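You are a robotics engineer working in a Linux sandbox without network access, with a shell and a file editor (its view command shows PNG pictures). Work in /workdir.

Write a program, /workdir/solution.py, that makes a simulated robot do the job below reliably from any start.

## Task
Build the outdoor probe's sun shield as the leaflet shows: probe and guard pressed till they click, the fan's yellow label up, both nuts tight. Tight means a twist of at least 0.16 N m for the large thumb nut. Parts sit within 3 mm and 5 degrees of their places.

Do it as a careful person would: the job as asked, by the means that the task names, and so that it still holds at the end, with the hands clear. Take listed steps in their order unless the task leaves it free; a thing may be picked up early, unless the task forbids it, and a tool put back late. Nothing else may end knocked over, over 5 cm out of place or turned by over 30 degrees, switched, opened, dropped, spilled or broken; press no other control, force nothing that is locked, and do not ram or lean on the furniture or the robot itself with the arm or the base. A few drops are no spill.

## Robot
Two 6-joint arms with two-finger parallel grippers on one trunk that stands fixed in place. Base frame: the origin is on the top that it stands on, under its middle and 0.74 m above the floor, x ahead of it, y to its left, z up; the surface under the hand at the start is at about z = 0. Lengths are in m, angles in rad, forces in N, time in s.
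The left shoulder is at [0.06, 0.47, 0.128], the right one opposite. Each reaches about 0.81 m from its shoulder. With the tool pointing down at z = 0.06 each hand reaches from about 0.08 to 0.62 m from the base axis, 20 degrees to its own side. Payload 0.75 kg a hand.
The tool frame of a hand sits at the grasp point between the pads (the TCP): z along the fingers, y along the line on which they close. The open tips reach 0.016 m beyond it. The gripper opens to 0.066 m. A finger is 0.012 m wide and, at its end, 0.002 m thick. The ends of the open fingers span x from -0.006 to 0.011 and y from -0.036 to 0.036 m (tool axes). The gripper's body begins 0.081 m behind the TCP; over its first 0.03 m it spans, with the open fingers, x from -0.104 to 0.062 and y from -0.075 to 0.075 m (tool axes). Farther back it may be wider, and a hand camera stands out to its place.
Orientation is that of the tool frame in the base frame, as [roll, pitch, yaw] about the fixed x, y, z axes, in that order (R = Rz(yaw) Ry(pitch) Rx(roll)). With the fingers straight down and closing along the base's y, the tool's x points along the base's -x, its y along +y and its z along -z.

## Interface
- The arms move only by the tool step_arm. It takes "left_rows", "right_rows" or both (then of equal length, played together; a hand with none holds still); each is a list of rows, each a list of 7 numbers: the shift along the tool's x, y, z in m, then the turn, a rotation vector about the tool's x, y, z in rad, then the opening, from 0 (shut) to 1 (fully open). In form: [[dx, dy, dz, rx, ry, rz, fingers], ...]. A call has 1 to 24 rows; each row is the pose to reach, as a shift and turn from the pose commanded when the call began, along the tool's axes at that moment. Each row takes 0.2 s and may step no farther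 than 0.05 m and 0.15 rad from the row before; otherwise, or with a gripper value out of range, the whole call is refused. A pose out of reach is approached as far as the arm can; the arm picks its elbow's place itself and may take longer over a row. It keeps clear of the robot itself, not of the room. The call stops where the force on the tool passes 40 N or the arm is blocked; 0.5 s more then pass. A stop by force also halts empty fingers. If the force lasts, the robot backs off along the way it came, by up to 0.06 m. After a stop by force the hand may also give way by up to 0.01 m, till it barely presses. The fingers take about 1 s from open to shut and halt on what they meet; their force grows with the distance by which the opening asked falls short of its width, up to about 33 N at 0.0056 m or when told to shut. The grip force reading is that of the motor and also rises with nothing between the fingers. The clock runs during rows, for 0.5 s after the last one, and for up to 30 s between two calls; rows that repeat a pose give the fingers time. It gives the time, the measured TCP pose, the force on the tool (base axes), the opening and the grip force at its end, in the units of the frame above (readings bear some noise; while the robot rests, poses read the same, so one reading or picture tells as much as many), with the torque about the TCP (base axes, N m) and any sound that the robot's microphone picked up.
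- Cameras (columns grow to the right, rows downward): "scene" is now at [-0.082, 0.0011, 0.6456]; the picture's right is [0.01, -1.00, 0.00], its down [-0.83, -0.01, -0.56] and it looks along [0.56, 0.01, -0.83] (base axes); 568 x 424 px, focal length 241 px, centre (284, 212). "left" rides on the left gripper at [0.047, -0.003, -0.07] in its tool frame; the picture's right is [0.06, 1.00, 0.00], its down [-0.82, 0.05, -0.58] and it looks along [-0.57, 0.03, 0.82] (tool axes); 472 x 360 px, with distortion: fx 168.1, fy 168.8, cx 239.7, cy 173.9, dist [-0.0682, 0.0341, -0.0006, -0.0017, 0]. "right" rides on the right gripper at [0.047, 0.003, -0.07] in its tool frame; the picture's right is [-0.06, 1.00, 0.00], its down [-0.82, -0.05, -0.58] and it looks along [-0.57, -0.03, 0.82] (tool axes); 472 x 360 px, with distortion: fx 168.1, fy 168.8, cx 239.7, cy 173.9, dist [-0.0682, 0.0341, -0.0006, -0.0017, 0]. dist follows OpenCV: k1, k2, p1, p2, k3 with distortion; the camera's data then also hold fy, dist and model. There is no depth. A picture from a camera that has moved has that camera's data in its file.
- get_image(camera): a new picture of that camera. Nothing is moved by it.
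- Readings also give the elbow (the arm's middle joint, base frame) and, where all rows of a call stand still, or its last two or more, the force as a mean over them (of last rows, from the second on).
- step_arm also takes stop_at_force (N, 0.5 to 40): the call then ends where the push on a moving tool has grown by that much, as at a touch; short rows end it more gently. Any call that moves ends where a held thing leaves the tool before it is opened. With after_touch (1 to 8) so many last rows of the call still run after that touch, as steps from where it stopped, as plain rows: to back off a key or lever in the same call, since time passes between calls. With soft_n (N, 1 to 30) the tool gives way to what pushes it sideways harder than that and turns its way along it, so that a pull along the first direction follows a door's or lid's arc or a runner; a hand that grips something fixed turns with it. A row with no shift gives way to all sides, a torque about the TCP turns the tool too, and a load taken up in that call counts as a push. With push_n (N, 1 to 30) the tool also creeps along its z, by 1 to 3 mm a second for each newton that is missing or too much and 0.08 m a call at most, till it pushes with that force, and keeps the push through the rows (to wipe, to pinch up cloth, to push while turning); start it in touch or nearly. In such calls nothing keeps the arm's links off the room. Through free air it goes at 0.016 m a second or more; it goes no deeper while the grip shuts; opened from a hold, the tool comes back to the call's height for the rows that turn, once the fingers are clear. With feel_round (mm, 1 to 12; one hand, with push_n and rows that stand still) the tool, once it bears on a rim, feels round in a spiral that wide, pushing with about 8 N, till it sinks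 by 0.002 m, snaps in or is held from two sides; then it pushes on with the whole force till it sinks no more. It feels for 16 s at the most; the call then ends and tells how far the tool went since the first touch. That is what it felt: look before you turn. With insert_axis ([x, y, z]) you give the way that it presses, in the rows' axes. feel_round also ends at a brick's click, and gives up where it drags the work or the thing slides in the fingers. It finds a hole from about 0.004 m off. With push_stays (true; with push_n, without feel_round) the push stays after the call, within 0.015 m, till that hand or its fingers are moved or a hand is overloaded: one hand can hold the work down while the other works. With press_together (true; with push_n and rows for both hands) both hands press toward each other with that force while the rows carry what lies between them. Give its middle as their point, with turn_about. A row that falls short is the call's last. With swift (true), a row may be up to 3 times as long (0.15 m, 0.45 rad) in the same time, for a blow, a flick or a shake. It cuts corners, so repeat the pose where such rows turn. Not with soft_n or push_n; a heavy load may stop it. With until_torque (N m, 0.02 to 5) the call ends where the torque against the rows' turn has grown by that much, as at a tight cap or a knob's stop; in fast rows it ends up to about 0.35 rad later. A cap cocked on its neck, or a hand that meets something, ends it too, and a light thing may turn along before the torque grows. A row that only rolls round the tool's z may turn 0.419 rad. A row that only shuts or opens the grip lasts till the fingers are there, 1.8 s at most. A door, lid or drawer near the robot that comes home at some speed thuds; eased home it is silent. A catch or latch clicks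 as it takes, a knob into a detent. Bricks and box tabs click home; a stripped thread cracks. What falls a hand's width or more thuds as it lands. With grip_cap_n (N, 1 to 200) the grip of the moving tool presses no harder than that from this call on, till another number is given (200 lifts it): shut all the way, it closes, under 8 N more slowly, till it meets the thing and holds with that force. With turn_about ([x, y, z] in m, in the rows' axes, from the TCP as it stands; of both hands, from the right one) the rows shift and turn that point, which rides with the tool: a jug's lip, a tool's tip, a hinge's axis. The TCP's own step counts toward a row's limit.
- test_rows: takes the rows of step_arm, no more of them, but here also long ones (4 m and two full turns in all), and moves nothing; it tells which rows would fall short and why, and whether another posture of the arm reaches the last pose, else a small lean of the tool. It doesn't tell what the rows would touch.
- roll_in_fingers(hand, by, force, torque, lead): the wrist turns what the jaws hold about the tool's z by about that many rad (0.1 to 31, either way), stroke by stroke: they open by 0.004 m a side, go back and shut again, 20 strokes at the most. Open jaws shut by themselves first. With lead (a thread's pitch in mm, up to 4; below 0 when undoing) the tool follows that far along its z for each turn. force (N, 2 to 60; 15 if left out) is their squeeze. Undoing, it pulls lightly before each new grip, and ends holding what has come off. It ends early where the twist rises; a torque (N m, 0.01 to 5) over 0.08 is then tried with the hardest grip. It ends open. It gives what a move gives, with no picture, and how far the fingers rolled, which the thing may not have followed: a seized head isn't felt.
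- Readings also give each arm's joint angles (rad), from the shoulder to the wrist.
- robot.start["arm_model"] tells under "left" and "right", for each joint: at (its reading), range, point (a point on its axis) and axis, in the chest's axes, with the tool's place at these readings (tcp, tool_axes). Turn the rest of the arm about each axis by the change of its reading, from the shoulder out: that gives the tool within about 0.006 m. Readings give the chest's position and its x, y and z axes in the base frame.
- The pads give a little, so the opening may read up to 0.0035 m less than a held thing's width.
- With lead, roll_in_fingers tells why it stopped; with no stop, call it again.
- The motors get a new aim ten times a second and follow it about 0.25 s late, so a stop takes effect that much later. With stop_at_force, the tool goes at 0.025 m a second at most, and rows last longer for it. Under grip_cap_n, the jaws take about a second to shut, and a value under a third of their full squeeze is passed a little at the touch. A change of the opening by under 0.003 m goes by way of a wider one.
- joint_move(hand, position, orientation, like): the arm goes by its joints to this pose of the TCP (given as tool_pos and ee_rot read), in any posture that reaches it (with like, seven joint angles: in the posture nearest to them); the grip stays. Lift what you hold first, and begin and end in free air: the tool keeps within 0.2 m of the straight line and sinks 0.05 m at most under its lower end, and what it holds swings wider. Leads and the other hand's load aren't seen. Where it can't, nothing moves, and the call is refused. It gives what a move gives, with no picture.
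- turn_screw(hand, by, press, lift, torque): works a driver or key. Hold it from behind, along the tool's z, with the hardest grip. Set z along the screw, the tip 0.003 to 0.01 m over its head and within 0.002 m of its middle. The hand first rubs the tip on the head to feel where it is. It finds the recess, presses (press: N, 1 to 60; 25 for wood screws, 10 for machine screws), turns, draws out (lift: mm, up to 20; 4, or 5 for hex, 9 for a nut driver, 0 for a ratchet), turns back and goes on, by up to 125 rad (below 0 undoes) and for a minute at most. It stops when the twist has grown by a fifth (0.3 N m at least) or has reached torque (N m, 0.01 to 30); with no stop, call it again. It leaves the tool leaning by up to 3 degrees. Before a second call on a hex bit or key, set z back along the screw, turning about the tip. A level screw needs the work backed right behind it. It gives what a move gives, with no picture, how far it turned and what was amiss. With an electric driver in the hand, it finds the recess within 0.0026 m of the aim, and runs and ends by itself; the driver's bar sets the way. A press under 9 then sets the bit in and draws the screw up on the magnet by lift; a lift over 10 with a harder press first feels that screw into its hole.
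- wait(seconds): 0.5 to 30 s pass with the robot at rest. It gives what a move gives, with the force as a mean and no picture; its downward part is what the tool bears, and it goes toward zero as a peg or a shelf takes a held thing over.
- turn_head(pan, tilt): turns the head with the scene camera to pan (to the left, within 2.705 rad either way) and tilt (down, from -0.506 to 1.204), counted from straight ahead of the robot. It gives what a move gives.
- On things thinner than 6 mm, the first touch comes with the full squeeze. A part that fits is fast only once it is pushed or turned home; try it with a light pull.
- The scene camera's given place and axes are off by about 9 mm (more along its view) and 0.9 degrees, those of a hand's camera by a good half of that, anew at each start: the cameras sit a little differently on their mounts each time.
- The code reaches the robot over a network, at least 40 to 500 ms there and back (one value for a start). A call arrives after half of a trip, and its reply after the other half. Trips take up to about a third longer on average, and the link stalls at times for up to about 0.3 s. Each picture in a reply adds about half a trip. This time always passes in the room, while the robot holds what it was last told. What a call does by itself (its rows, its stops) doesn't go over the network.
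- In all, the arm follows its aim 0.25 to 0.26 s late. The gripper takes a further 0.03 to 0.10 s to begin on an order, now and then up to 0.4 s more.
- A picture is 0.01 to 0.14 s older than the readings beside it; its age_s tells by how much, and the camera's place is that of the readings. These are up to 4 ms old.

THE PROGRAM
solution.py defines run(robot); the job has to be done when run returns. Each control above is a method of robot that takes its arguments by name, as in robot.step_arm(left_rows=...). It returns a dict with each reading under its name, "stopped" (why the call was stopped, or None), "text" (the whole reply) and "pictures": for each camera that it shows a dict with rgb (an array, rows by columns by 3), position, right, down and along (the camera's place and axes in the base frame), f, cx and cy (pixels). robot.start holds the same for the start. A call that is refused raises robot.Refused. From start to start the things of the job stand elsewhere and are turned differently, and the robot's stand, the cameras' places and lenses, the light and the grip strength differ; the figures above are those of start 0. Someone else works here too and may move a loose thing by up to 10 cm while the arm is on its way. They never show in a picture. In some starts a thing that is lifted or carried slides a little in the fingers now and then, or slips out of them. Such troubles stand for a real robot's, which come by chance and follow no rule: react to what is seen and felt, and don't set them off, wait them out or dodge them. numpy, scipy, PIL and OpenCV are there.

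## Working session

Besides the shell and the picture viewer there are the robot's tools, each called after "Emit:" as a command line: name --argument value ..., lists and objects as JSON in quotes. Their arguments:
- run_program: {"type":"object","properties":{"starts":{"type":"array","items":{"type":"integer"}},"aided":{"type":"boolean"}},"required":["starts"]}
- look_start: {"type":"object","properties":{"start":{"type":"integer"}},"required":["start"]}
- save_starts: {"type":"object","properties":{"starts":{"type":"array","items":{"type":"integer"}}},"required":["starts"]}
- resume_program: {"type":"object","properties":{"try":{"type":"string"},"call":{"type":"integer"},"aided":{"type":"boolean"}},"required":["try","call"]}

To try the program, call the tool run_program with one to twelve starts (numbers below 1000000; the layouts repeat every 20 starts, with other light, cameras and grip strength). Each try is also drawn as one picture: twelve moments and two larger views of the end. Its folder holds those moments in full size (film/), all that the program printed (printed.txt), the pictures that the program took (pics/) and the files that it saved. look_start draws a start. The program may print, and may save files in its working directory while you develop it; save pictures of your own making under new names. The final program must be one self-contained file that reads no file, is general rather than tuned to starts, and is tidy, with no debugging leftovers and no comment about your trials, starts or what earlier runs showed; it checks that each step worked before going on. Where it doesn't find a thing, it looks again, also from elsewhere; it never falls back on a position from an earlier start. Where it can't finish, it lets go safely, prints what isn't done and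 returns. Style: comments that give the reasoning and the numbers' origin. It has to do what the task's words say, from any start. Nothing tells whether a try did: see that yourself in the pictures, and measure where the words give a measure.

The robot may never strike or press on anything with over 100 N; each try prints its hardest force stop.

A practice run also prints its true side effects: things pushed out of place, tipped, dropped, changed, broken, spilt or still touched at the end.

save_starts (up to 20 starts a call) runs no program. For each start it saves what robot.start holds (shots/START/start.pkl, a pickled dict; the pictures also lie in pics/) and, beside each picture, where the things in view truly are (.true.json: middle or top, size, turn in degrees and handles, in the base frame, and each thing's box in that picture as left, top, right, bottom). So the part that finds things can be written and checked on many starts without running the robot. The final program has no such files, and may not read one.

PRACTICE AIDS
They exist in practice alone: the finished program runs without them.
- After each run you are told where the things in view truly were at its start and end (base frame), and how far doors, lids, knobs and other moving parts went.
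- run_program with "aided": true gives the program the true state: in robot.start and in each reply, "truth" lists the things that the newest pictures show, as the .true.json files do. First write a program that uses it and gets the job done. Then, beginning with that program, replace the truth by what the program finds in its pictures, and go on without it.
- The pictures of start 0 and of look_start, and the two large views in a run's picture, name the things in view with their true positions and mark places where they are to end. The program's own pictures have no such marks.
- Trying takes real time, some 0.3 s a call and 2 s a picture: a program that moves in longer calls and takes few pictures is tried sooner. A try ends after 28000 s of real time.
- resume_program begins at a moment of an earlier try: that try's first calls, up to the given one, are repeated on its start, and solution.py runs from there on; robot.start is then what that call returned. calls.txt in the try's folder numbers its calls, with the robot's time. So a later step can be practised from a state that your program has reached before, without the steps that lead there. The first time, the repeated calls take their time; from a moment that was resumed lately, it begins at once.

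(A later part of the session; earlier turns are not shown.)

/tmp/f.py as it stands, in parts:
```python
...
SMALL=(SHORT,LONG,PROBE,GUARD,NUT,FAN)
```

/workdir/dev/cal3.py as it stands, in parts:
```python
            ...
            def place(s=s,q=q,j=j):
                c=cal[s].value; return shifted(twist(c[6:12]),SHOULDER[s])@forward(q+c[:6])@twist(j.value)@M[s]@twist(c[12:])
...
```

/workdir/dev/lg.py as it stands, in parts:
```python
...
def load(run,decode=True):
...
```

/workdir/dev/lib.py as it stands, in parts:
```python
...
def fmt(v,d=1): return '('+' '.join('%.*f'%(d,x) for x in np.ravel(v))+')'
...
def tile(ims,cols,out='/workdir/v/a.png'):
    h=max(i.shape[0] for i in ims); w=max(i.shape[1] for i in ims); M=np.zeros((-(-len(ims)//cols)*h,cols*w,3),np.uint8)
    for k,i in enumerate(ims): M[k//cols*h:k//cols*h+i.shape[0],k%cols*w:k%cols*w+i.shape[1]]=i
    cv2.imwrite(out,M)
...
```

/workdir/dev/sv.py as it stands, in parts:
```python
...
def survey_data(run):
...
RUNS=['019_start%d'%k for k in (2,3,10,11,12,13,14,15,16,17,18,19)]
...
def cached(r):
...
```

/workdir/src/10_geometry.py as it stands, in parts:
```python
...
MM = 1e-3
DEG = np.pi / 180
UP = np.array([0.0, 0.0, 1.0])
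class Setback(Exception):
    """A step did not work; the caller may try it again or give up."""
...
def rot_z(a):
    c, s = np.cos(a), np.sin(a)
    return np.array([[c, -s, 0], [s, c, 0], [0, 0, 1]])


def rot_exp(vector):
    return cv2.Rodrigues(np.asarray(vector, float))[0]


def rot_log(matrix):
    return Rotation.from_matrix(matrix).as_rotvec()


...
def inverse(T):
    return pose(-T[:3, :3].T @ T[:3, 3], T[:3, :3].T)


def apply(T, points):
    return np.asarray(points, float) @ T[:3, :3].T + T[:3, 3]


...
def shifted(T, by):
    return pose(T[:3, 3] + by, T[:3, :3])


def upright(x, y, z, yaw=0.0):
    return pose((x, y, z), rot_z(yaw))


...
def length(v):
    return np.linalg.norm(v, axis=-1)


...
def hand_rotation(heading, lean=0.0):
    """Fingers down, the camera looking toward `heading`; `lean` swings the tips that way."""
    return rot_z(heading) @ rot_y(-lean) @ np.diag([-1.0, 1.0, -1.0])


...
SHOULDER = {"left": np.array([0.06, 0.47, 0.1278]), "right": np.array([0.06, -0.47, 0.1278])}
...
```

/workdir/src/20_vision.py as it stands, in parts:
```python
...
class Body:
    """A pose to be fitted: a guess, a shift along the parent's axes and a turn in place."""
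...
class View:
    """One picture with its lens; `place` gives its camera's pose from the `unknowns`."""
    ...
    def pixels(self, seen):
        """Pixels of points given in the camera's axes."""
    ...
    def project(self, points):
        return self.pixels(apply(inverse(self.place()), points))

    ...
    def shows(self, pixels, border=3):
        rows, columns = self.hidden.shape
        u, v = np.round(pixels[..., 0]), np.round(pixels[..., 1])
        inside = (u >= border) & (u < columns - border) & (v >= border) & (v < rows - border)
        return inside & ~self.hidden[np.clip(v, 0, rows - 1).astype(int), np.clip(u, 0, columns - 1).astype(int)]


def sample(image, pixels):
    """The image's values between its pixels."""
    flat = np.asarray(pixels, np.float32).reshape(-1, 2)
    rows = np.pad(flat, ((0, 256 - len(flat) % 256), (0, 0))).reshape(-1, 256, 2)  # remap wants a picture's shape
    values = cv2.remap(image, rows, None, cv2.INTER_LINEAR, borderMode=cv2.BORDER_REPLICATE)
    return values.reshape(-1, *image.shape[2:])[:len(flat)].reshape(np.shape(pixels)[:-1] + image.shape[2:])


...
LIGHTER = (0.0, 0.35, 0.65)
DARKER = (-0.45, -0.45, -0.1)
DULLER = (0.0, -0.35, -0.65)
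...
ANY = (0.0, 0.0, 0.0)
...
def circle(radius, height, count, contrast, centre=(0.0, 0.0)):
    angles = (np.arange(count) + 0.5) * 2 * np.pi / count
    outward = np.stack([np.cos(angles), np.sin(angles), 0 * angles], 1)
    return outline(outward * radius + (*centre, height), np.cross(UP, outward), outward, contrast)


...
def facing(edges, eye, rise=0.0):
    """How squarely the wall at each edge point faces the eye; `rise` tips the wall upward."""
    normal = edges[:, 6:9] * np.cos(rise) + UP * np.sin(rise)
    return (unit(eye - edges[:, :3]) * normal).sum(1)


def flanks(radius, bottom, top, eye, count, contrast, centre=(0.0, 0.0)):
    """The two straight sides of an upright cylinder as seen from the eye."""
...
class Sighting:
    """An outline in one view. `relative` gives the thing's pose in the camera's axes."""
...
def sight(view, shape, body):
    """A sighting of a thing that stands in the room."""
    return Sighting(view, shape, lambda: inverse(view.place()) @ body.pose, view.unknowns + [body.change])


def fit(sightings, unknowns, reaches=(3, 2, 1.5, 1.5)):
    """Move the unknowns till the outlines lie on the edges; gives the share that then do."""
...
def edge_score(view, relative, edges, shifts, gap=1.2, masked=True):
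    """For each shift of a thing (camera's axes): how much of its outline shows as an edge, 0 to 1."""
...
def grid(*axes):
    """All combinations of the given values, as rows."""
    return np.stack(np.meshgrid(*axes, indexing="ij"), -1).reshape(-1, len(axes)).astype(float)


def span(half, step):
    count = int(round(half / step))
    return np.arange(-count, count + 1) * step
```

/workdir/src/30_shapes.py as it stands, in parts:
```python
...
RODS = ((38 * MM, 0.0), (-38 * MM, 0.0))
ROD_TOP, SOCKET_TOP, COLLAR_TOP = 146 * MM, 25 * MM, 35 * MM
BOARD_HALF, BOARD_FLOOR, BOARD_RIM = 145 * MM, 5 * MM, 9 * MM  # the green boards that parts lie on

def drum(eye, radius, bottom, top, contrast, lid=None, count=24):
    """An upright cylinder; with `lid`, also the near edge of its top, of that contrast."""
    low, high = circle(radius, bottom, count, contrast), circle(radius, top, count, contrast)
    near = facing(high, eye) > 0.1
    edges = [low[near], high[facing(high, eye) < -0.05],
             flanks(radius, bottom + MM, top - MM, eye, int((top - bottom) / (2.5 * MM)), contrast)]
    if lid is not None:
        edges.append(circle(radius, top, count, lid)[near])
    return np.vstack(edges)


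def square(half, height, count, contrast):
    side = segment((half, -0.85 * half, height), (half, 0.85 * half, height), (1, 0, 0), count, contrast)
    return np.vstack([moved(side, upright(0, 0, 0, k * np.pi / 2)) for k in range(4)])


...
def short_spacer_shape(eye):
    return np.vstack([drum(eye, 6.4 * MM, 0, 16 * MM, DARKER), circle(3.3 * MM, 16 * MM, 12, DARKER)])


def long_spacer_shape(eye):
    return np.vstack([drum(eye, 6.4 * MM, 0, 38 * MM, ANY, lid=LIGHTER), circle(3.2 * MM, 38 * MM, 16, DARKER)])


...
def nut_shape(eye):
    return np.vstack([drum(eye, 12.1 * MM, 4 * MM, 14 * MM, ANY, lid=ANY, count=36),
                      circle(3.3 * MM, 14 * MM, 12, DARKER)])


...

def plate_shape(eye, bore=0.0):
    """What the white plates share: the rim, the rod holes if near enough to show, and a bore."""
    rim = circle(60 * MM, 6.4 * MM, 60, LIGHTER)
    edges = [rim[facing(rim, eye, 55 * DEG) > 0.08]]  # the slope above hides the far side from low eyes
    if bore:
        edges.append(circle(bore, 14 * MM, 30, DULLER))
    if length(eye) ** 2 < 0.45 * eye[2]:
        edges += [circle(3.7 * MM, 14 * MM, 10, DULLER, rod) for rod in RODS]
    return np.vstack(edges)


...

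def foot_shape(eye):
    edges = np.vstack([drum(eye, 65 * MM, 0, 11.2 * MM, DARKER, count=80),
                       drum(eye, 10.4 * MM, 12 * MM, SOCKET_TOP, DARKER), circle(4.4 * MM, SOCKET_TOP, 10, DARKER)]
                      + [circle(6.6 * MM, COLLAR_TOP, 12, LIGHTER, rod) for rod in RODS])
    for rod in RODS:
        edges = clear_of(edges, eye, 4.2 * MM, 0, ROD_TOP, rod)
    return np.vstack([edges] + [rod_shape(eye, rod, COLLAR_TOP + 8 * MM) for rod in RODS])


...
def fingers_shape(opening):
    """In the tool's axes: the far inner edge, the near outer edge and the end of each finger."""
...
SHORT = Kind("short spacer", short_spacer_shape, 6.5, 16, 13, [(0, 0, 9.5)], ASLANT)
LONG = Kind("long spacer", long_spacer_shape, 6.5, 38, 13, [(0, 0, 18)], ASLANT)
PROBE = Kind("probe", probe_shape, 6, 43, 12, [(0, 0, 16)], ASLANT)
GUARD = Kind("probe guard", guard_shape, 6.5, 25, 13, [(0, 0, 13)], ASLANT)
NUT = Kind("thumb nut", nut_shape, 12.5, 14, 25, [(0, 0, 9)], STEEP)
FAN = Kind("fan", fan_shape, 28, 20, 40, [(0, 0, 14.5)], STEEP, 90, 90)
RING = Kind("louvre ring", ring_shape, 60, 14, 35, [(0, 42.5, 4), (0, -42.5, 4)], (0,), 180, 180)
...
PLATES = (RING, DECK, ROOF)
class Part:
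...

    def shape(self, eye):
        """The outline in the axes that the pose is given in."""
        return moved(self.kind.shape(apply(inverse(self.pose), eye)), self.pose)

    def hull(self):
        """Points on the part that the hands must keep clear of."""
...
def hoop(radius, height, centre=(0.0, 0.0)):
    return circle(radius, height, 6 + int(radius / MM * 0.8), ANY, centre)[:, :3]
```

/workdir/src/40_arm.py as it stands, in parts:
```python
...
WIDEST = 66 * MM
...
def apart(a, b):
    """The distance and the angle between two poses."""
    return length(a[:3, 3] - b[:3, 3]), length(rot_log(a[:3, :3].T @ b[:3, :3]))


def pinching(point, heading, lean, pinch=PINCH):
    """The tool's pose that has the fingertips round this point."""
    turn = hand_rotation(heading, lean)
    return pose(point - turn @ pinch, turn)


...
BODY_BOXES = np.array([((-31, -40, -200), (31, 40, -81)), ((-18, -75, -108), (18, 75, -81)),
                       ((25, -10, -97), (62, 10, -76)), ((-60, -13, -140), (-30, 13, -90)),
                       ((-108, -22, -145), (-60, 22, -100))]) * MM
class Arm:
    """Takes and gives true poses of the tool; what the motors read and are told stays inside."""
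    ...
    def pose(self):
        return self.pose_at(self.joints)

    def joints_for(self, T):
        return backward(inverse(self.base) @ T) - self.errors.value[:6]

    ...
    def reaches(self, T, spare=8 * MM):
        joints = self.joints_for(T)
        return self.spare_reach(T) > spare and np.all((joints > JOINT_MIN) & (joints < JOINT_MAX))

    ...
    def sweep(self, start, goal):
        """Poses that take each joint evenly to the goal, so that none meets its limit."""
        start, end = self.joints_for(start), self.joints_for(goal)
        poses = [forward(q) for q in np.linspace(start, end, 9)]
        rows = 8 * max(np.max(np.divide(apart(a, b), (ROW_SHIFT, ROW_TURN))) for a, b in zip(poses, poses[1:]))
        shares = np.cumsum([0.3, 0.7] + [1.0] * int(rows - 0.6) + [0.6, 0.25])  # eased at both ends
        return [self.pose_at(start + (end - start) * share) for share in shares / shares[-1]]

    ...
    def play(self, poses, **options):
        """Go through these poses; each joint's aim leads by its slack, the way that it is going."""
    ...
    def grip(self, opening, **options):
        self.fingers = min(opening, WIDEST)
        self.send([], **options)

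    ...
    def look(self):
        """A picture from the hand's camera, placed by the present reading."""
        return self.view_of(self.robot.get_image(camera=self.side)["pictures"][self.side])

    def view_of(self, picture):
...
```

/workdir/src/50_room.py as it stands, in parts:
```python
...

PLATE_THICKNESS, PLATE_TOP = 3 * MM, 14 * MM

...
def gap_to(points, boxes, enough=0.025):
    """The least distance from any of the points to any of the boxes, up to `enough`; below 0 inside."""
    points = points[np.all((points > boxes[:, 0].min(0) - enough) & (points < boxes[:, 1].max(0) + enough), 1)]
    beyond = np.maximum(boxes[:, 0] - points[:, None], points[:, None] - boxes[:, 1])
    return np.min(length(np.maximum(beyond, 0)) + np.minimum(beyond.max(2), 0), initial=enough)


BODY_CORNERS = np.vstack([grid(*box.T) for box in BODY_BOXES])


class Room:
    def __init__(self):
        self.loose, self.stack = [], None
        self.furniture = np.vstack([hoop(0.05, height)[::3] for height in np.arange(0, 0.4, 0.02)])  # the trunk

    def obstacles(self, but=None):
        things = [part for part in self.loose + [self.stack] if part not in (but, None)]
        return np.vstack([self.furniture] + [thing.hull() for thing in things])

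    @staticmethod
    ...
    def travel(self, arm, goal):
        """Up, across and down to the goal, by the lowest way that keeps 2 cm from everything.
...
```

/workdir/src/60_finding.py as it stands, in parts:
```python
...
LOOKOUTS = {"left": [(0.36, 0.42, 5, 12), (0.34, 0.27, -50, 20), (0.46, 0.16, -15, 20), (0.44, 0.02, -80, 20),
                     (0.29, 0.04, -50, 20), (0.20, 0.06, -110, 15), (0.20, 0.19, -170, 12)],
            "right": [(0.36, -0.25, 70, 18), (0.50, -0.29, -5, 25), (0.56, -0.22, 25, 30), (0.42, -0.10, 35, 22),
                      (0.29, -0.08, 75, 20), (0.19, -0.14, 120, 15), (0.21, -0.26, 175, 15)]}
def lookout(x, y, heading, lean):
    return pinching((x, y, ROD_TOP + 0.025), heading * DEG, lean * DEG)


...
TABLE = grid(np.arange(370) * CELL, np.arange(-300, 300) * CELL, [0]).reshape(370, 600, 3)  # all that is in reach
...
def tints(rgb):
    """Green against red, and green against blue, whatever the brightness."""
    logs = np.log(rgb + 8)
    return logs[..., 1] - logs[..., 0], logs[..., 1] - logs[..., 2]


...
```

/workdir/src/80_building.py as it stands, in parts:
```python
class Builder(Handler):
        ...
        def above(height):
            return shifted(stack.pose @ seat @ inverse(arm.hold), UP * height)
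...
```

```bash
cd /workdir && cat > /tmp/a.py <<'EOF'
exec(open('/workdir/dev/sv.py').read())
D=survey_data('019_start10'); A=D['arms']
L={"left": [(0.25, 0.40, 0, 12), (0.38, 0.40, 5, 12), (0.34, 0.27, -50, 20), (0.46, 0.16, -15, 20), (0.44, 0.02, -80, 20),
                     (0.29, 0.04, -50, 20), (0.20, 0.06, -110, 15), (0.20, 0.14, -170, 12), (0.17, 0.24, -70, 12)],
            "right": [(0.27, -0.30, 0, 12), (0.36, -0.25, 70, 18), (0.38, -0.30, -10, 15), (0.50, -0.29, -5, 25), (0.56, -0.22, 25, 30), (0.42, -0.10, 35, 22),
                      (0.29, -0.08, 75, 20), (0.19, -0.14, 120, 15), (0.21, -0.26, 175, 15)]}
ims=[]
for LL in (LOOKOUTS,L):
    n=0
    for s,a in A.items():
        for l in LL[s]:
            T=lookout(*l); a.joints=a.joints_for(T); a.opening=.066
            if LL is L: print(s,l,a.reaches(T),fmt(a.joints,2))
            v=a.view_of(D['survey'][s][0].pic); seen=apply(inverse(v.place()),TABLE+UP*.015); c=v.place()[:3,3]
            at=TABLE+(c-TABLE)*(.085/c[2]); occ=(at[...,1]<-.328)&(at[...,0]>.2)&(at[...,0]<.64)
            n=n+v.shows(v.pixels(seen),15)*(seen[...,2]>.04)*(length(seen)<.36)*~occ
    im=cv2.applyColorMap(np.clip(n*50,0,255).astype(np.uint8),cv2.COLORMAP_JET); cv2.rectangle(im,(300-180,35),(300+150,335),(255,255,255)); ims.append(im[::-1,::-1])
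tile(ims,2)
EOF
export OMP_NUM_THREADS=1; python /tmp/a.py
```

```text
left (0.25, 0.4, 0, 12) False (-0.44 -0.65 2.29 0.09 1.31 -0.45)
left (0.38, 0.4, 5, 12) True (-0.26 -0.22 1.96 0.08 1.20 -0.37)
left (0.34, 0.27, -50, 20) True (-0.56 -0.25 2.02 -0.12 1.04 0.36)
left (0.46, 0.16, -15, 20) True (-0.72 0.29 1.36 0.16 1.18 -0.50)
left (0.44, 0.02, -80, 20) True (-0.80 0.67 0.73 -0.19 1.44 0.59)
left (0.29, 0.04, -50, 20) True (-1.11 0.21 1.47 0.09 1.12 -0.27)
left (0.2, 0.06, -110, 15) True (-1.16 0.13 1.58 -0.19 1.25 0.80)
left (0.2, 0.14, -170, 12) True (-1.06 0.04 1.67 -0.20 1.50 1.93)
left (0.17, 0.24, -70, 12) False (-1.11 -0.47 2.18 -0.03 1.22 0.12)
right (0.27, -0.3, 0, 12) False (0.79 -0.38 2.11 -0.16 1.27 0.82)
right (0.36, -0.25, 70, 18) True (0.52 -0.11 1.87 0.22 1.14 -0.76)
right (0.38, -0.3, -10, 15) True (0.59 -0.10 1.86 -0.19 1.20 0.81)
right (0.5, -0.29, -5, 25) True (0.49 0.15 1.58 -0.27 1.05 0.67)
right (0.56, -0.22, 25, 30) True (0.47 0.34 1.33 -0.02 0.94 0.04)
right (0.42, -0.1, 35, 22) True (0.83 0.29 1.37 -0.09 1.10 0.25)
right (0.29, -0.08, 75, 20) True (0.99 0.10 1.63 0.12 1.08 -0.36)
right (0.19, -0.14, 120, 15) True (1.07 -0.10 1.85 0.23 1.26 -1.08)
right (0.21, -0.26, 175, 15) True (0.80 -0.22 1.97 0.20 1.56 -2.28)
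```

View /workdir/v/a.png

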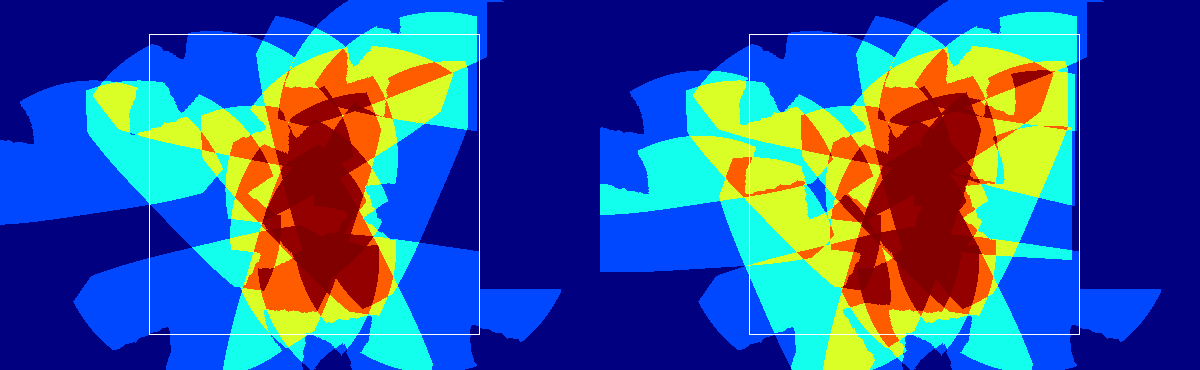

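```bash
cd /workdir && python - <<'EOF'
import re
s=open('/tmp/a.py').read()
s=re.sub(r'L=\{.*?\]\}\n','''L={"left": [(0.27, 0.29, 80, 10), (0.37, 0.40, 5, 12), (0.31, 0.27, -60, 15), (0.46, 0.16, -15, 20), (0.44, 0.02, -80, 20),
                     (0.29, 0.04, -50, 20), (0.20, 0.06, -110, 15), (0.22, 0.19, -175, 12)],
            "right": [(0.30, -0.22, -75, 10), (0.37, -0.29, 10, 12), (0.50, -0.29, -5, 25), (0.56, -0.22, 25, 30), (0.42, -0.10, 35, 22),
                      (0.31, -0.13, 75, 20), (0.19, -0.14, 120, 15), (0.23, -0.26, 175, 12)]}
''',s,flags=re.S)
open('/tmp/a.py','w').write(s)
EOF
export OMP_NUM_THREADS=1; python /tmp/a.py
```

```text
left (0.27, 0.29, 80, 10) True (-0.81 -0.20 1.94 0.14 1.50 -2.22)
left (0.37, 0.4, 5, 12) True (-0.27 -0.25 1.99 0.08 1.20 -0.37)
left (0.31, 0.27, -60, 15) True (-0.61 -0.27 2.02 -0.12 1.15 0.48)
left (0.46, 0.16, -15, 20) True (-0.72 0.29 1.36 0.16 1.18 -0.50)
left (0.44, 0.02, -80, 20) True (-0.80 0.67 0.73 -0.19 1.44 0.59)
left (0.29, 0.04, -50, 20) True (-1.11 0.21 1.47 0.09 1.12 -0.27)
left (0.2, 0.06, -110, 15) True (-1.16 0.13 1.58 -0.19 1.25 0.80)
left (0.22, 0.19, -175, 12) True (-0.94 -0.05 1.78 -0.18 1.52 2.13)
right (0.3, -0.22, -75, 10) True (0.88 0.03 1.69 -0.14 1.53 2.21)
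right (0.37, -0.29, 10, 12) True (0.57 -0.11 1.86 -0.09 1.21 0.42)
right (0.5, -0.29, -5, 25) True (0.49 0.15 1.58 -0.27 1.05 0.67)
right (0.56, -0.22, 25, 30) True (0.47 0.34 1.33 -0.02 0.94 0.04)
right (0.42, -0.1, 35, 22) True (0.83 0.29 1.37 -0.09 1.10 0.25)
right (0.31, -0.13, 75, 20) True (0.87 0.01 1.74 0.17 1.08 -0.50)
right (0.19, -0.14, 120, 15) True (1.07 -0.10 1.85 0.23 1.26 -1.08)
right (0.23, -0.26, 175, 12) True (0.78 -0.20 1.95 0.16 1.53 -2.30)
```

View /workdir/v/a.png

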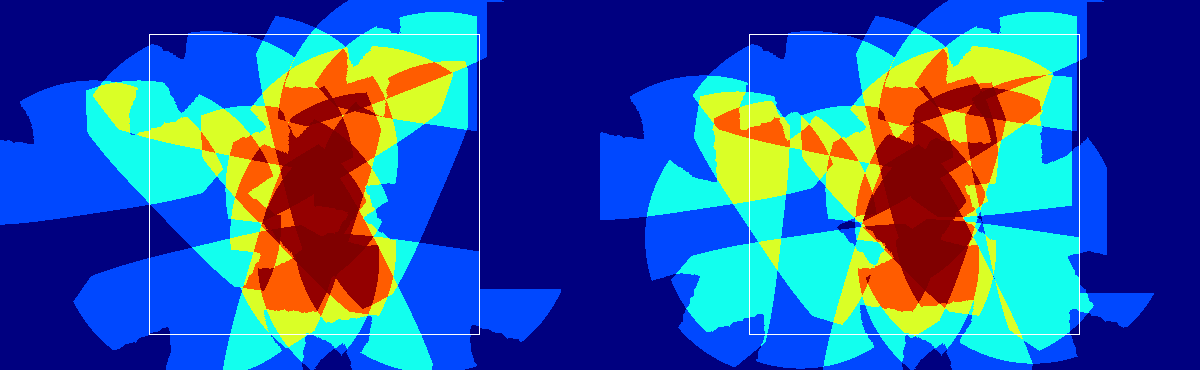

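```bash
cd /workdir && cat > /tmp/b.py <<'EOF'
exec(open('/workdir/dev/sv.py').read()); exec(open('/tmp/f.py').read())
O=pickle.load(open('/tmp/out0.pkl','rb'))+pickle.load(open('/tmp/out1.pkl','rb'))
def col(V,k,P):
    c=P[:3,3]; near_=sorted([v for v in V if v.shows(v.project(c+UP*.012),8) and apply(inverse(v.place()),c)[2]>.04],key=lambda v:length(v.place()[:3,3]-c))[:3]
    if not near_: return None
    m=np.median(np.vstack([sample(v.rgb,v.project(apply(P,hoop(.6*k.radius,min(k.height*.6,.014))))) for v in near_]),0); g,y=tints(m); return [g,y,y-g,m.mean()/100]
R={}
for r in RUNS:
    if r.endswith('17'): continue
    D=cached(r)
    for p in D['true']:
        if p.kind in SMALL: R.setdefault(p.kind.name,[]).append(col(D['views'],p.kind,p.pose))
    for o in O:
        if o[0]==r[9:] and o[3]=='-' and max(o[6])>.33 and o[0] not in('14','18'):
            k=SMALL[np.argmax(o[6])]; print(o[0],o[1],'%.2f'%o[2],fmt(o[5]*1e3,0),'d%.0f'%(o[4]*1e3),k.name,'%.2f'%max(o[6]),o[8],fmt(col(D['views'],k,pose(o[5])),2))
for n,a in R.items():
    a=np.array([x for x in a if x]); print(n,fmt(a.min(0),2),fmt(np.median(a,0),2),fmt(a.max(0),2))
print('false holes',fmt(sorted(o[2] for o in O if not o[1] and o[3]!='long spacer')[-12:],2))
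EOF
python /tmp/b.py
```

```text
2 True 0.80 (94 358 0) d189 thumb nut 0.34 1 (-0.19 0.32 0.51 0.84)
2 True 0.80 (466 588 0) d180 fan 0.39 2 (-0.09 0.24 0.33 1.22)
2 True 0.79 (492 588 0) d187 fan 0.40 2 (-0.10 0.21 0.30 1.30)
2 True 0.74 (208 -594 0) d367 probe 0.34 1 (-0.00 0.05 0.06 1.03)
2 True 0.70 (232 218 0) d66 probe 0.36 2 (0.17 0.12 -0.05 1.10)
2 False 0.32 (152 -236 0) d14 long spacer 0.33 2 (-0.18 0.32 0.50 1.45)
3 True 0.81 (222 446 0) d84 thumb nut 0.35 1 (0.22 0.19 -0.03 1.20)
3 True 0.81 (490 534 0) d164 thumb nut 0.39 2 (-0.07 0.12 0.20 1.25)
3 True 0.79 (474 534 0) d158 fan 0.39 2 (-0.08 0.17 0.25 1.21)
3 True 0.76 (178 -600 0) d265 probe guard 0.35 1 (-0.21 0.35 0.56 1.01)
10 True 0.82 (448 584 0) d136 fan 0.37 2 (-0.10 0.23 0.33 1.14)
10 True 0.80 (472 588 0) d145 fan 0.37 2 (-0.10 0.20 0.30 1.24)
10 True 0.74 (176 -578 0) d305 probe guard 0.34 1 (-0.24 0.34 0.58 1.04)
10 True 0.73 (228 492 0) d76 fan 0.37 1 (-0.06 0.24 0.31 1.64)
10 True 0.71 (332 -296 0) d20 fan 0.36 1 (0.20 0.27 0.07 0.72)
11 True 0.82 (468 584 0) d139 fan 0.37 2 (-0.10 0.29 0.38 1.00)
11 True 0.82 (496 586 0) d151 thumb nut 0.38 2 (-0.09 0.18 0.27 1.03)
11 True 0.82 (224 494 0) d82 thumb nut 0.36 1 (0.22 0.26 0.04 1.19)
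11 True 0.81 (258 382 0) d74 thumb nut 0.35 2 (0.24 0.15 -0.09 1.23)
11 True 0.81 (178 -576 0) d398 probe guard 0.34 1 (-0.20 0.35 0.55 1.06)
11 True 0.78 (224 468 0) d71 thumb nut 0.38 1 (0.17 0.21 0.04 1.27)
11 False 0.41 (152 158 0) d13 long spacer 0.37 2 (-0.17 0.33 0.51 1.65)
12 True 0.83 (484 588 0) d155 thumb nut 0.40 2 (-0.10 0.17 0.27 1.04)
12 True 0.79 (308 388 0) d78 thumb nut 0.33 2 (0.25 0.12 -0.13 1.35)
13 True 0.84 (258 -316 0) d37 fan 0.47 1 (0.11 0.42 0.30 0.54)
13 True 0.83 (438 538 0) d151 thumb nut 0.36 2 (-0.08 0.13 0.21 0.95)
13 True 0.82 (480 538 0) d156 thumb nut 0.42 2 (-0.07 0.12 0.18 1.03)
13 True 0.80 (236 422 0) d71 thumb nut 0.39 1 (0.15 0.16 0.02 1.15)
13 True 0.79 (694 268 0) d259 probe guard 0.48 2 (-0.06 0.10 0.16 1.04)
13 True 0.72 (174 -600 0) d291 probe guard 0.38 1 (-0.21 0.34 0.55 1.13)
13 False 0.56 (320 -176 0) d49 long spacer 0.33 1 (0.32 0.16 -0.17 1.04)
15 True 0.83 (464 584 0) d136 fan 0.39 2 (-0.13 0.22 0.35 1.09)
15 True 0.76 (202 -594 0) d304 fan 0.34 1 (0.02 0.12 0.10 1.07)
16 True 0.83 (252 224 0) d61 fan 0.33 1 (0.13 0.25 0.12 1.02)
16 True 0.83 (426 584 0) d160 thumb nut 0.37 2 (-0.14 0.19 0.34 1.06)
16 True 0.82 (476 584 0) d168 fan 0.41 2 (-0.17 0.24 0.40 1.07)
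16 True 0.81 (230 494 0) d80 thumb nut 0.33 1 (0.11 0.21 0.10 1.19)
16 False 0.46 (242 182 0) d18 long spacer 0.34 2 (-0.18 0.33 0.51 1.72)
19 True 0.82 (486 588 0) d144 thumb nut 0.41 2 (-0.14 0.17 0.32 1.13)
19 True 0.70 (158 -288 0) d10 long spacer 0.33 2 (-0.21 0.39 0.60 1.00)
short spacer (-0.22 -0.02 -0.20 0.23) (-0.05 0.10 0.12 0.37) (0.33 0.25 0.44 0.80)
fan (-0.18 0.05 -0.01 0.34) (-0.03 0.14 0.17 0.38) (0.05 0.28 0.35 0.48)
long spacer (-0.27 0.20 -0.23 0.68) (-0.15 0.34 0.51 1.05) (0.46 0.43 0.70 1.32)
probe (-0.26 0.15 -0.04 0.25) (-0.17 0.26 0.49 0.39) (0.18 0.38 0.61 0.46)
probe guard (-0.55 0.68 0.89 0.50) (-0.34 0.84 1.26 0.71) (-0.21 0.92 1.47 0.81)
thumb nut (-0.33 0.05 0.05 0.65) (-0.21 0.95 1.20 1.16) (-0.01 1.18 1.51 2.49)
false holes (0.57 0.58 0.59 0.60 0.62 0.63 0.66 0.67 0.70 0.83 1.00 1.00)
```

```bash
cd /workdir && python - <<'EOF'
s=open('src/30_shapes.py').read()
a=s.index('def drum('); b=s.index('def square(')
s=s[:a]+'''def drum(eye, radius, bottom, top, contrast, lid=None, bore=0.0, count=24):
    """A cylinder. Where an end shows, so do its `bore` and, with the contrast `lid`, its near edge."""
    edges = [flanks(radius, bottom + MM, top - MM, eye, int((top - bottom) / (2.5 * MM)), contrast)]
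    for height, end_shows in ((bottom, eye[2] < bottom), (top, eye[2] > top)):
        rim = circle(radius, height, count, contrast)
        near = facing(rim, eye)
        edges.append(rim[near < -0.05] if end_shows else rim[near > 0.1])
        if end_shows and lid is not None:
            edges.append(circle(radius, height, count, lid)[near > 0.1])
        if end_shows and bore:
            edges.append(circle(bore, height, 12, DARKER))
    return np.vstack(edges)


'''+s[b:]
s=s.replace("np.vstack([drum(eye, 6.4 * MM, 0, 16 * MM, DARKER), circle(3.3 * MM, 16 * MM, 12, DARKER)])","drum(eye, 6.4 * MM, 0, 16 * MM, DARKER, bore=3.3 * MM)")
s=s.replace("np.vstack([drum(eye, 6.4 * MM, 0, 38 * MM, ANY, lid=LIGHTER), circle(3.2 * MM, 38 * MM, 16, DARKER)])","drum(eye, 6.4 * MM, 0, 38 * MM, ANY, lid=LIGHTER, bore=3.2 * MM)")
s=s.replace("""np.vstack([drum(eye, 12.1 * MM, 4 * MM, 14 * MM, ANY, lid=ANY, count=36),
                      circle(3.3 * MM, 14 * MM, 12, DARKER)])""","drum(eye, 12.1 * MM, 4 * MM, 14 * MM, ANY, lid=ANY, bore=3.3 * MM, count=36)")
s=s.replace("146 * MM, 25 * MM, 35 * MM","146 * MM, 25 * MM, 36 * MM")
s=s.replace('''def plate_shape(eye, bore=0.0):
    """What the white plates share: the rim, the rod holes if near enough to show, and a bore."""
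    rim = circle(60 * MM, 6.4 * MM, 60, LIGHTER)
    edges = [rim[facing(rim, eye, 55 * DEG) > 0.08]]  # the slope above hides the far side from low eyes
''','''def plate_rim(eye):
    rim = circle(60 * MM, 6.4 * MM, 60, LIGHTER)
    return rim[facing(rim, eye, 55 * DEG) > 0.08]  # the slope above hides the far side from low eyes


def plate_shape(eye, bore=0.0):
    """What the white plates share: the rim, the rod holes if near enough to show, and a bore."""
    edges = [plate_rim(eye)]
''')
s=s.replace('''def foot_shape(eye):
    edges = np.vstack([drum(eye, 65 * MM, 0, 11.2 * MM, DARKER, count=80),
                       drum(eye, 10.4 * MM, 12 * MM, SOCKET_TOP, DARKER), circle(4.4 * MM, SOCKET_TOP, 10, DARKER)]
''','''def foot_rim(eye):
    return drum(eye, 65 * MM, 0, 11.2 * MM, DARKER, count=80)


def foot_shape(eye):
    edges = np.vstack([foot_rim(eye), drum(eye, 10.4 * MM, 12 * MM, SOCKET_TOP, DARKER, bore=4.4 * MM)]
''')
open('src/30_shapes.py','w').write(s)
EOF
cat > src/60_finding.py <<'EOF'


# ----------------------------------------------------------------------------
# Finding things in pictures
# ----------------------------------------------------------------------------

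CELL = 2 * MM
TABLE = grid(np.arange(370) * CELL, np.arange(-280, 280) * CELL, [0]).reshape(370, 560, 3)  # all that is in reach


def tints(rgb):
    """Green over red and green over blue, as logarithms, so whatever the brightness.

    They are about (-0.2, 0.3) on the wood, (0.3, 0.2) on the boards, (0, 0) on white and grey
    things and (-0.3, 0.9) on brass, bronze and the fan's label.
    """
    logs = np.log(rgb + 8)
    return logs[..., 1] - logs[..., 0], logs[..., 1] - logs[..., 2]


def is_black(rgb):
    return rgb.mean(-1) < 70


def is_golden(rgb):
    return tints(rgb)[1] > 0.55


def is_silvery(rgb):
    return (rgb[..., 2] > 110) & (tints(rgb)[1] < 0.2)


# A small part's telling colour, and where on the part to look for it.
COLOURS = {SHORT: (is_black, hoop(4 * MM, 10 * MM)), PROBE: (is_black, hoop(3.5 * MM, 14 * MM)),
           GUARD: (is_golden, hoop(3 * MM, 14 * MM)), NUT: (is_golden, hoop(8 * MM, 12 * MM)),
           FAN: (is_golden, hoop(5 * MM, 20 * MM)), LONG: (is_silvery, hoop(4.8 * MM, 38 * MM))}


def nearest_views(views, point, count=4):
    seeing = [view for view in views if apply(inverse(view.place()), point)[2] > 0.04 and view.shows(view.project(point), 8)]
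    return sorted(seeing, key=lambda view: length(view.place()[:3, 3] - point))[:count]


def likeness(views, shape, place, shifts=np.zeros((1, 3))):
    """For each shift of a thing, how well its outline shows, 0 to 1; near views count most."""
    total, weights = np.zeros(len(shifts)), 1e-9
    for view in views:
        camera = inverse(view.place())
        eye = inverse(camera @ place)[:3, 3]
        total += edge_score(view, camera @ place, shape(eye), shifts @ camera[:3, :3].T) / length(eye) ** 2
        weights += 1 / length(eye) ** 2
    return total / weights


def search(views, shape, places, half=0.0, step=MM):
    """The best likeness in a square round any of these poses, and the pose that has it."""
    shifts = grid(span(half, step), span(half, step), [0])
    scores = np.array([likeness(views, shape, place, shifts) for place in places])
    which, where = np.unravel_index(np.argmax(scores), scores.shape)
    return scores.max(), shifted(places[which], shifts[where])


def turned(place, period, step):
    """This pose turned about the vertical, in steps through one period."""
    return [pose(place[:3, 3], rot_z(yaw) @ place[:3, :3]) for yaw in np.arange(0, period or step, step)]


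def find_discs(scene, shape, count, apart_from=()):
    """The places where a large round outline shows best in the picture of the whole table."""
    found = [search([scene], shape, [pose(middle)], 0.04, 2.5 * MM) for middle in TABLE[60::40, 20::40].reshape(-1, 3)]
    places = list(apart_from)
    for _, place in sorted(found, key=lambda option: -option[0]):
        if all(apart(place, other)[0] > 0.09 for other in places):
            places.append(place)
    return places[len(apart_from):][:count]


def find_boards(scene):
    green = tints(sample(scene.rgb, scene.project(TABLE + UP * BOARD_FLOOR)))[0] > 0.15
    boards = []
    for contour in cv2.findContours(green.astype(np.uint8), cv2.RETR_EXTERNAL, cv2.CHAIN_APPROX_SIMPLE)[0]:
        middle, sides, angle = cv2.minAreaRect(TABLE[contour[:, 0, 1], contour[:, 0, 0], :2].astype(np.float32))
        if np.allclose(sides, 2 * BOARD_HALF, rtol=0.12):
            boards.append(upright(*middle, 0, angle * DEG))
    return boards


def find_open_table(scene):
    """The cells of the wood and the boards, with all that they enclose; the rest is furniture."""
    green, yellow = tints(sample(scene.rgb, scene.project(TABLE)))
    plain = cv2.medianBlur(((green > 0.15) | (yellow - green > 0.3)).astype(np.uint8), 7)
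    labels, _ = ndimage.label(cv2.morphologyEx(plain, cv2.MORPH_OPEN, np.ones((5, 5))))
    return ndimage.binary_fill_holes(labels == np.argmax(np.bincount(labels[labels > 0])))


def furniture_round(open_table):
    """Points on the furniture that borders the open table.

    Straight ahead stands the leaflet, 0.27 m high and leaning back by 1 in 4. Nothing else is
    higher than the basket, whose wall flares by 2 cm up to its rim at 0.086 m.
    """
    outside = cv2.morphologyEx((~open_table).astype(np.uint8), cv2.MORPH_OPEN, np.ones((9, 9))) > 0
    ahead = outside & (TABLE[..., 0] > 0.4) & (TABLE[..., 0] < 0.66) & (abs(TABLE[..., 1] - 0.1) < 0.35)
    away = ndimage.distance_transform_edt(~(outside & ~ahead)) * CELL
    edge = TABLE[ahead & ~ndimage.binary_erosion(ahead)][::4]
    return np.vstack([edge + (height / 4, 0, height) for height in np.arange(0, 0.28, 0.015)]
                     + [TABLE[abs(away - height / 4.3) < CELL / 2][::3] + UP * height for height in np.linspace(0.011, 0.086, 6)]
                     + [TABLE[::8, ::8][away[::8, ::8] < 0.015] + UP * 0.086])


def oddness(view, pixels):
    """How much the picture differs there from what surrounds it."""
    plain = cv2.medianBlur(view.rgb.astype(np.uint8), 31).astype(np.float32)
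    odd = np.tanh(length(np.log((view.rgb + 10) / (plain + 10))))
    return cv2.GaussianBlur(np.sqrt(sample(odd, pixels)), (0, 0), 2)


def holeness(view, pixels):
    """How much it looks like a dark hole in a bright ring: a long spacer's sides mirror the table."""
    ring = (abs(length(grid(span(3, 1), span(3, 1))) - 4.8 * MM / CELL) < 0.5).reshape(7, 7).astype(np.uint8)
    blue = sample(view.rgb[..., 2].copy(), pixels)
    return np.clip((cv2.erode(blue, ring) - blue) / 60, 0, 1)


def find_spots(views, allowed, measure, height, least, count):
    """The allowed cells where a measure, taken at this height and averaged over the views, peaks."""
    total, weights = 0.0, 1e-9
    for view in views:
        seen = apply(inverse(view.place()), TABLE + UP * height).astype(np.float32)
        pixels = view.pixels(seen)
        weight = view.shows(pixels) * (seen[..., 2] > 0.04) / (seen ** 2).sum(-1)
        total, weights = total + weight * measure(view, pixels), weights + weight
    plan = total / weights
    peaks = (plan == ndimage.maximum_filter(plan, 9)) & (plan > least) & allowed
    return TABLE[peaks][np.argsort(-plan[peaks])[:count]]


def guess_at(views, kind, place):
    """How much what stands near this place looks like a part of this kind, and its pose if so."""
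    step = max(1.2 * MM, kind.radius / 10)
    score, place = search(views, kind.shape, turned(place, kind.period, 15 * DEG), max(5 * MM, 0.6 * kind.radius), step)
    has_colour, patch = COLOURS[kind]
    return score + 0.3 * np.mean([has_colour(sample(view.rgb, view.project(apply(place, patch)))) for view in views]), place


def find_small_parts(views, room, allowed, kinds):
    """The best matches for these kinds, and the spots where something else stands out."""
    odd = find_spots(views, allowed, oddness, 12 * MM, 0.55, 45)
    holes = find_spots(views, allowed, holeness, LONG.height + BOARD_FLOOR / 2, 0.15, 20)
    guesses = []
    for spot, tried in [(spot, set(kinds) - {LONG}) for spot in odd] + [(spot, set(kinds) & {LONG}) for spot in holes]:
        near = nearest_views(views, spot + UP * 0.015)
        guesses += [(*guess_at(near, kind, room.on_ground(spot)), kind) for kind in tried if near]
    parts, missing = [], list(kinds)
    for score, place, kind in sorted(guesses, key=lambda guess: -guess[0]):
        if score > 0.5 and kind in missing and all(part.gap_to(place[:3, 3]) > kind.radius / 2 for part in parts):
            parts.append(Part(kind, place))
            parts[-1].score = score
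            missing.remove(kind)
    find_small_parts.guesses = guesses
    return parts, [spot for spot in odd if all(part.gap_to(spot) > 0.01 for part in parts)]


def name_plates(views, places, kinds):
    """The rings show a wide bore; of the other two, the roof has the lighter middle."""
    def wide_bore(place):
        return likeness(nearest_views(views, place[:3, 3]), lambda eye: circle(25 * MM, 14 * MM, 30, DULLER), place)[0]

    def lightness(place):
        return np.mean([sample(view.rgb, view.project(apply(place, hoop(8 * MM, 14 * MM))))[:, 2]
                        for view in nearest_views(views, place[:3, 3])])

    rings = kinds.count(RING)
    places = sorted(places, key=wide_bore, reverse=True)
    places[rings:] = sorted(places[rings:], key=lightness)
    return [Part(kind, search(nearest_views(views, place[:3, 3]), kind.shape, turned(place, np.pi, 3 * DEG))[1])
            for kind, place in zip(sorted(kinds, key=PLATES.index), places)]
EOF
python - <<'EOF'
s=open('/workdir/src/30_shapes.py').read()
s=s.replace('''    def shape(self, eye):
        """The outline in the axes that the pose''','''    def gap_to(self, point):
        """How far a point lies outside the part, seen from above."""
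        return length((point - self.position)[..., :2]) - self.kind.radius

    def shape(self, eye):
        """The outline in the axes that the pose''')
open('/workdir/src/30_shapes.py','w').write(s)
s=open('/workdir/src/50_room.py').read()
s=s.replace('''        self.loose, self.stack = [], None
        self.furniture = np.vstack([hoop(0.05, height)[::3] for height in np.arange(0, 0.4, 0.02)])  # the trunk

    def obstacles(self, but=None):
        things = [part for part in self.loose + [self.stack] if part not in (but, None)]
        return np.vstack([self.furniture] + [thing.hull() for thing in things])
''','''        self.loose, self.boards, self.stack = [], [], None
        self.furniture = np.zeros((0, 3))
        self.surveyed = False  # whether all is still thought to be where it was seen

    def inside_rim(self, point):
        """How far a point lies inside the edge of a board; below 0 on the wood."""
        return max((BOARD_HALF - abs(apply(inverse(board), point)[:2]).max() for board in self.boards), default=-1.0)

    def on_ground(self, point):
        return upright(*point[:2], BOARD_FLOOR if self.inside_rim(point) > 0 else 0.0)

    def obstacles(self, but=None):
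        things = [part for part in self.loose + [self.stack] if part not in (but, None)]
        return np.vstack([TRUNK, self.furniture] + [apply(board, RIM) for board in self.boards]
                         + [thing.hull() for thing in things])
''')
s=s.replace('''BODY_CORNERS = np.vstack([grid(*box.T) for box in BODY_BOXES])
''','''BODY_CORNERS = np.vstack([grid(*box.T) for box in BODY_BOXES])
TRUNK = np.vstack([hoop(0.05, height)[::3] for height in np.arange(0, 0.4, 0.02)])
RIM = np.vstack([grid(span(BOARD_HALF, 3 * MM), [BOARD_HALF, BOARD_HALF - 4 * MM], [BOARD_RIM]) @ rot_z(k * np.pi / 2)
                 for k in range(4)])
''')
s=s.replace("PLATE_THICKNESS, PLATE_TOP = 3 * MM, 14 * MM","PLATE_THICKNESS, PLATE_TOP = 2.4 * MM, 14 * MM")
open('/workdir/src/50_room.py','w').write(s)
EOF
cat > src/65_survey.py <<'EOF'


# ----------------------------------------------------------------------------
# Looking round: what is where, and how the arms' readings err
# ----------------------------------------------------------------------------

# Where the hands look from (fingertips' x and y, heading, lean): above the rods' height, so that
# between them they see the whole table within reach, nearly every place from two sides or more.
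LOOKOUTS = {"left": [(0.27, 0.29, 80, 10), (0.37, 0.40, 5, 12), (0.31, 0.27, -60, 15), (0.46, 0.16, -15, 20),
                     (0.44, 0.02, -80, 20), (0.29, 0.04, -50, 20), (0.20, 0.06, -110, 15), (0.22, 0.19, -175, 12)],
            "right": [(0.30, -0.22, -75, 10), (0.37, -0.29, 10, 12), (0.50, -0.29, -5, 25), (0.56, -0.22, 25, 30),
                      (0.42, -0.10, 35, 22), (0.31, -0.13, 75, 20), (0.19, -0.14, 120, 15), (0.23, -0.26, 175, 12)]}
ABOVE_ALL = ROD_TOP + 0.03


class Surveyor:
    def __init__(self, robot):
        self.robot = robot
        self.arms = self.left, self.right = Arm(robot, "left"), Arm(robot, "right")
        self.room = Room()
        self.head = None  # the scene camera's pose

    def park(self, arm):
        """Straight ahead of its own shoulder, an arm is out of the other's way and out of sight."""
        rest = pose(SHOULDER[arm.side] + (0.28, 0, 0.11), hand_rotation(0))
        if apart(arm.goal, rest)[0] > 0.04:
            self.room.travel(arm, rest)

    def go(self, arm, goal):
        self.park(self.right if arm is self.left else self.left)
        self.room.travel(arm, goal)

    def look_from_head(self):
        for arm in self.arms:
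            self.park(arm)
        if self.head is None:
            self.robot.turn_head(pan=0.0, tilt=1.1)  # the whole table is then in the picture
        picture = self.robot.get_image(camera="scene")["pictures"]["scene"]
        if self.head is None:
            axes = np.c_[picture["right"], picture["down"], picture["along"]]
            self.head = Body(pose(picture["position"], rot_exp(rot_log(axes))), [0.012] * 3 + [0.9 * DEG] * 3)
        return View(picture, lambda: self.head.pose, [self.head.change])

    def look_from(self, arm, lookout, aside=0.0):
        x, y, heading, lean = lookout
        arm.fingers = WIDEST
        if not arm.play(arm.sweep(arm.goal, pinching((x, y, ABOVE_ALL), heading * DEG + aside, lean * DEG))):
            raise Setback("the arm was stopped while looking round")
        return arm.look()

    def measure_mount(self, arm):
        """The fingers at two openings, against the bare wood, show how the camera sits on the hand."""
        views = [self.look_from(arm, LOOKOUTS[arm.side][-3])]
        arm.grip(0.02, rest=2)
        views.append(arm.look())
        fit([Sighting(view, lambda eye, view=view: fingers_shape(view.opening), lambda: inverse(arm.mount.pose),
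                      [arm.mount.change], masked=False) for view in views],
            [arm.mount.change], (16, 12, 8, 5, 3, 2, 1.5))
        return views

    def look_round(self, aside):
        views, of_fingers = [], {}
        for arm in self.arms:
            if self.room.stack is None:
                of_fingers[arm] = self.measure_mount(arm)
            views += [self.look_from(arm, lookout, aside) for lookout in LOOKOUTS[arm.side][::-1]]
            self.park(arm)
        return views, of_fingers
EOF
echo
```

```text
(no output)
```

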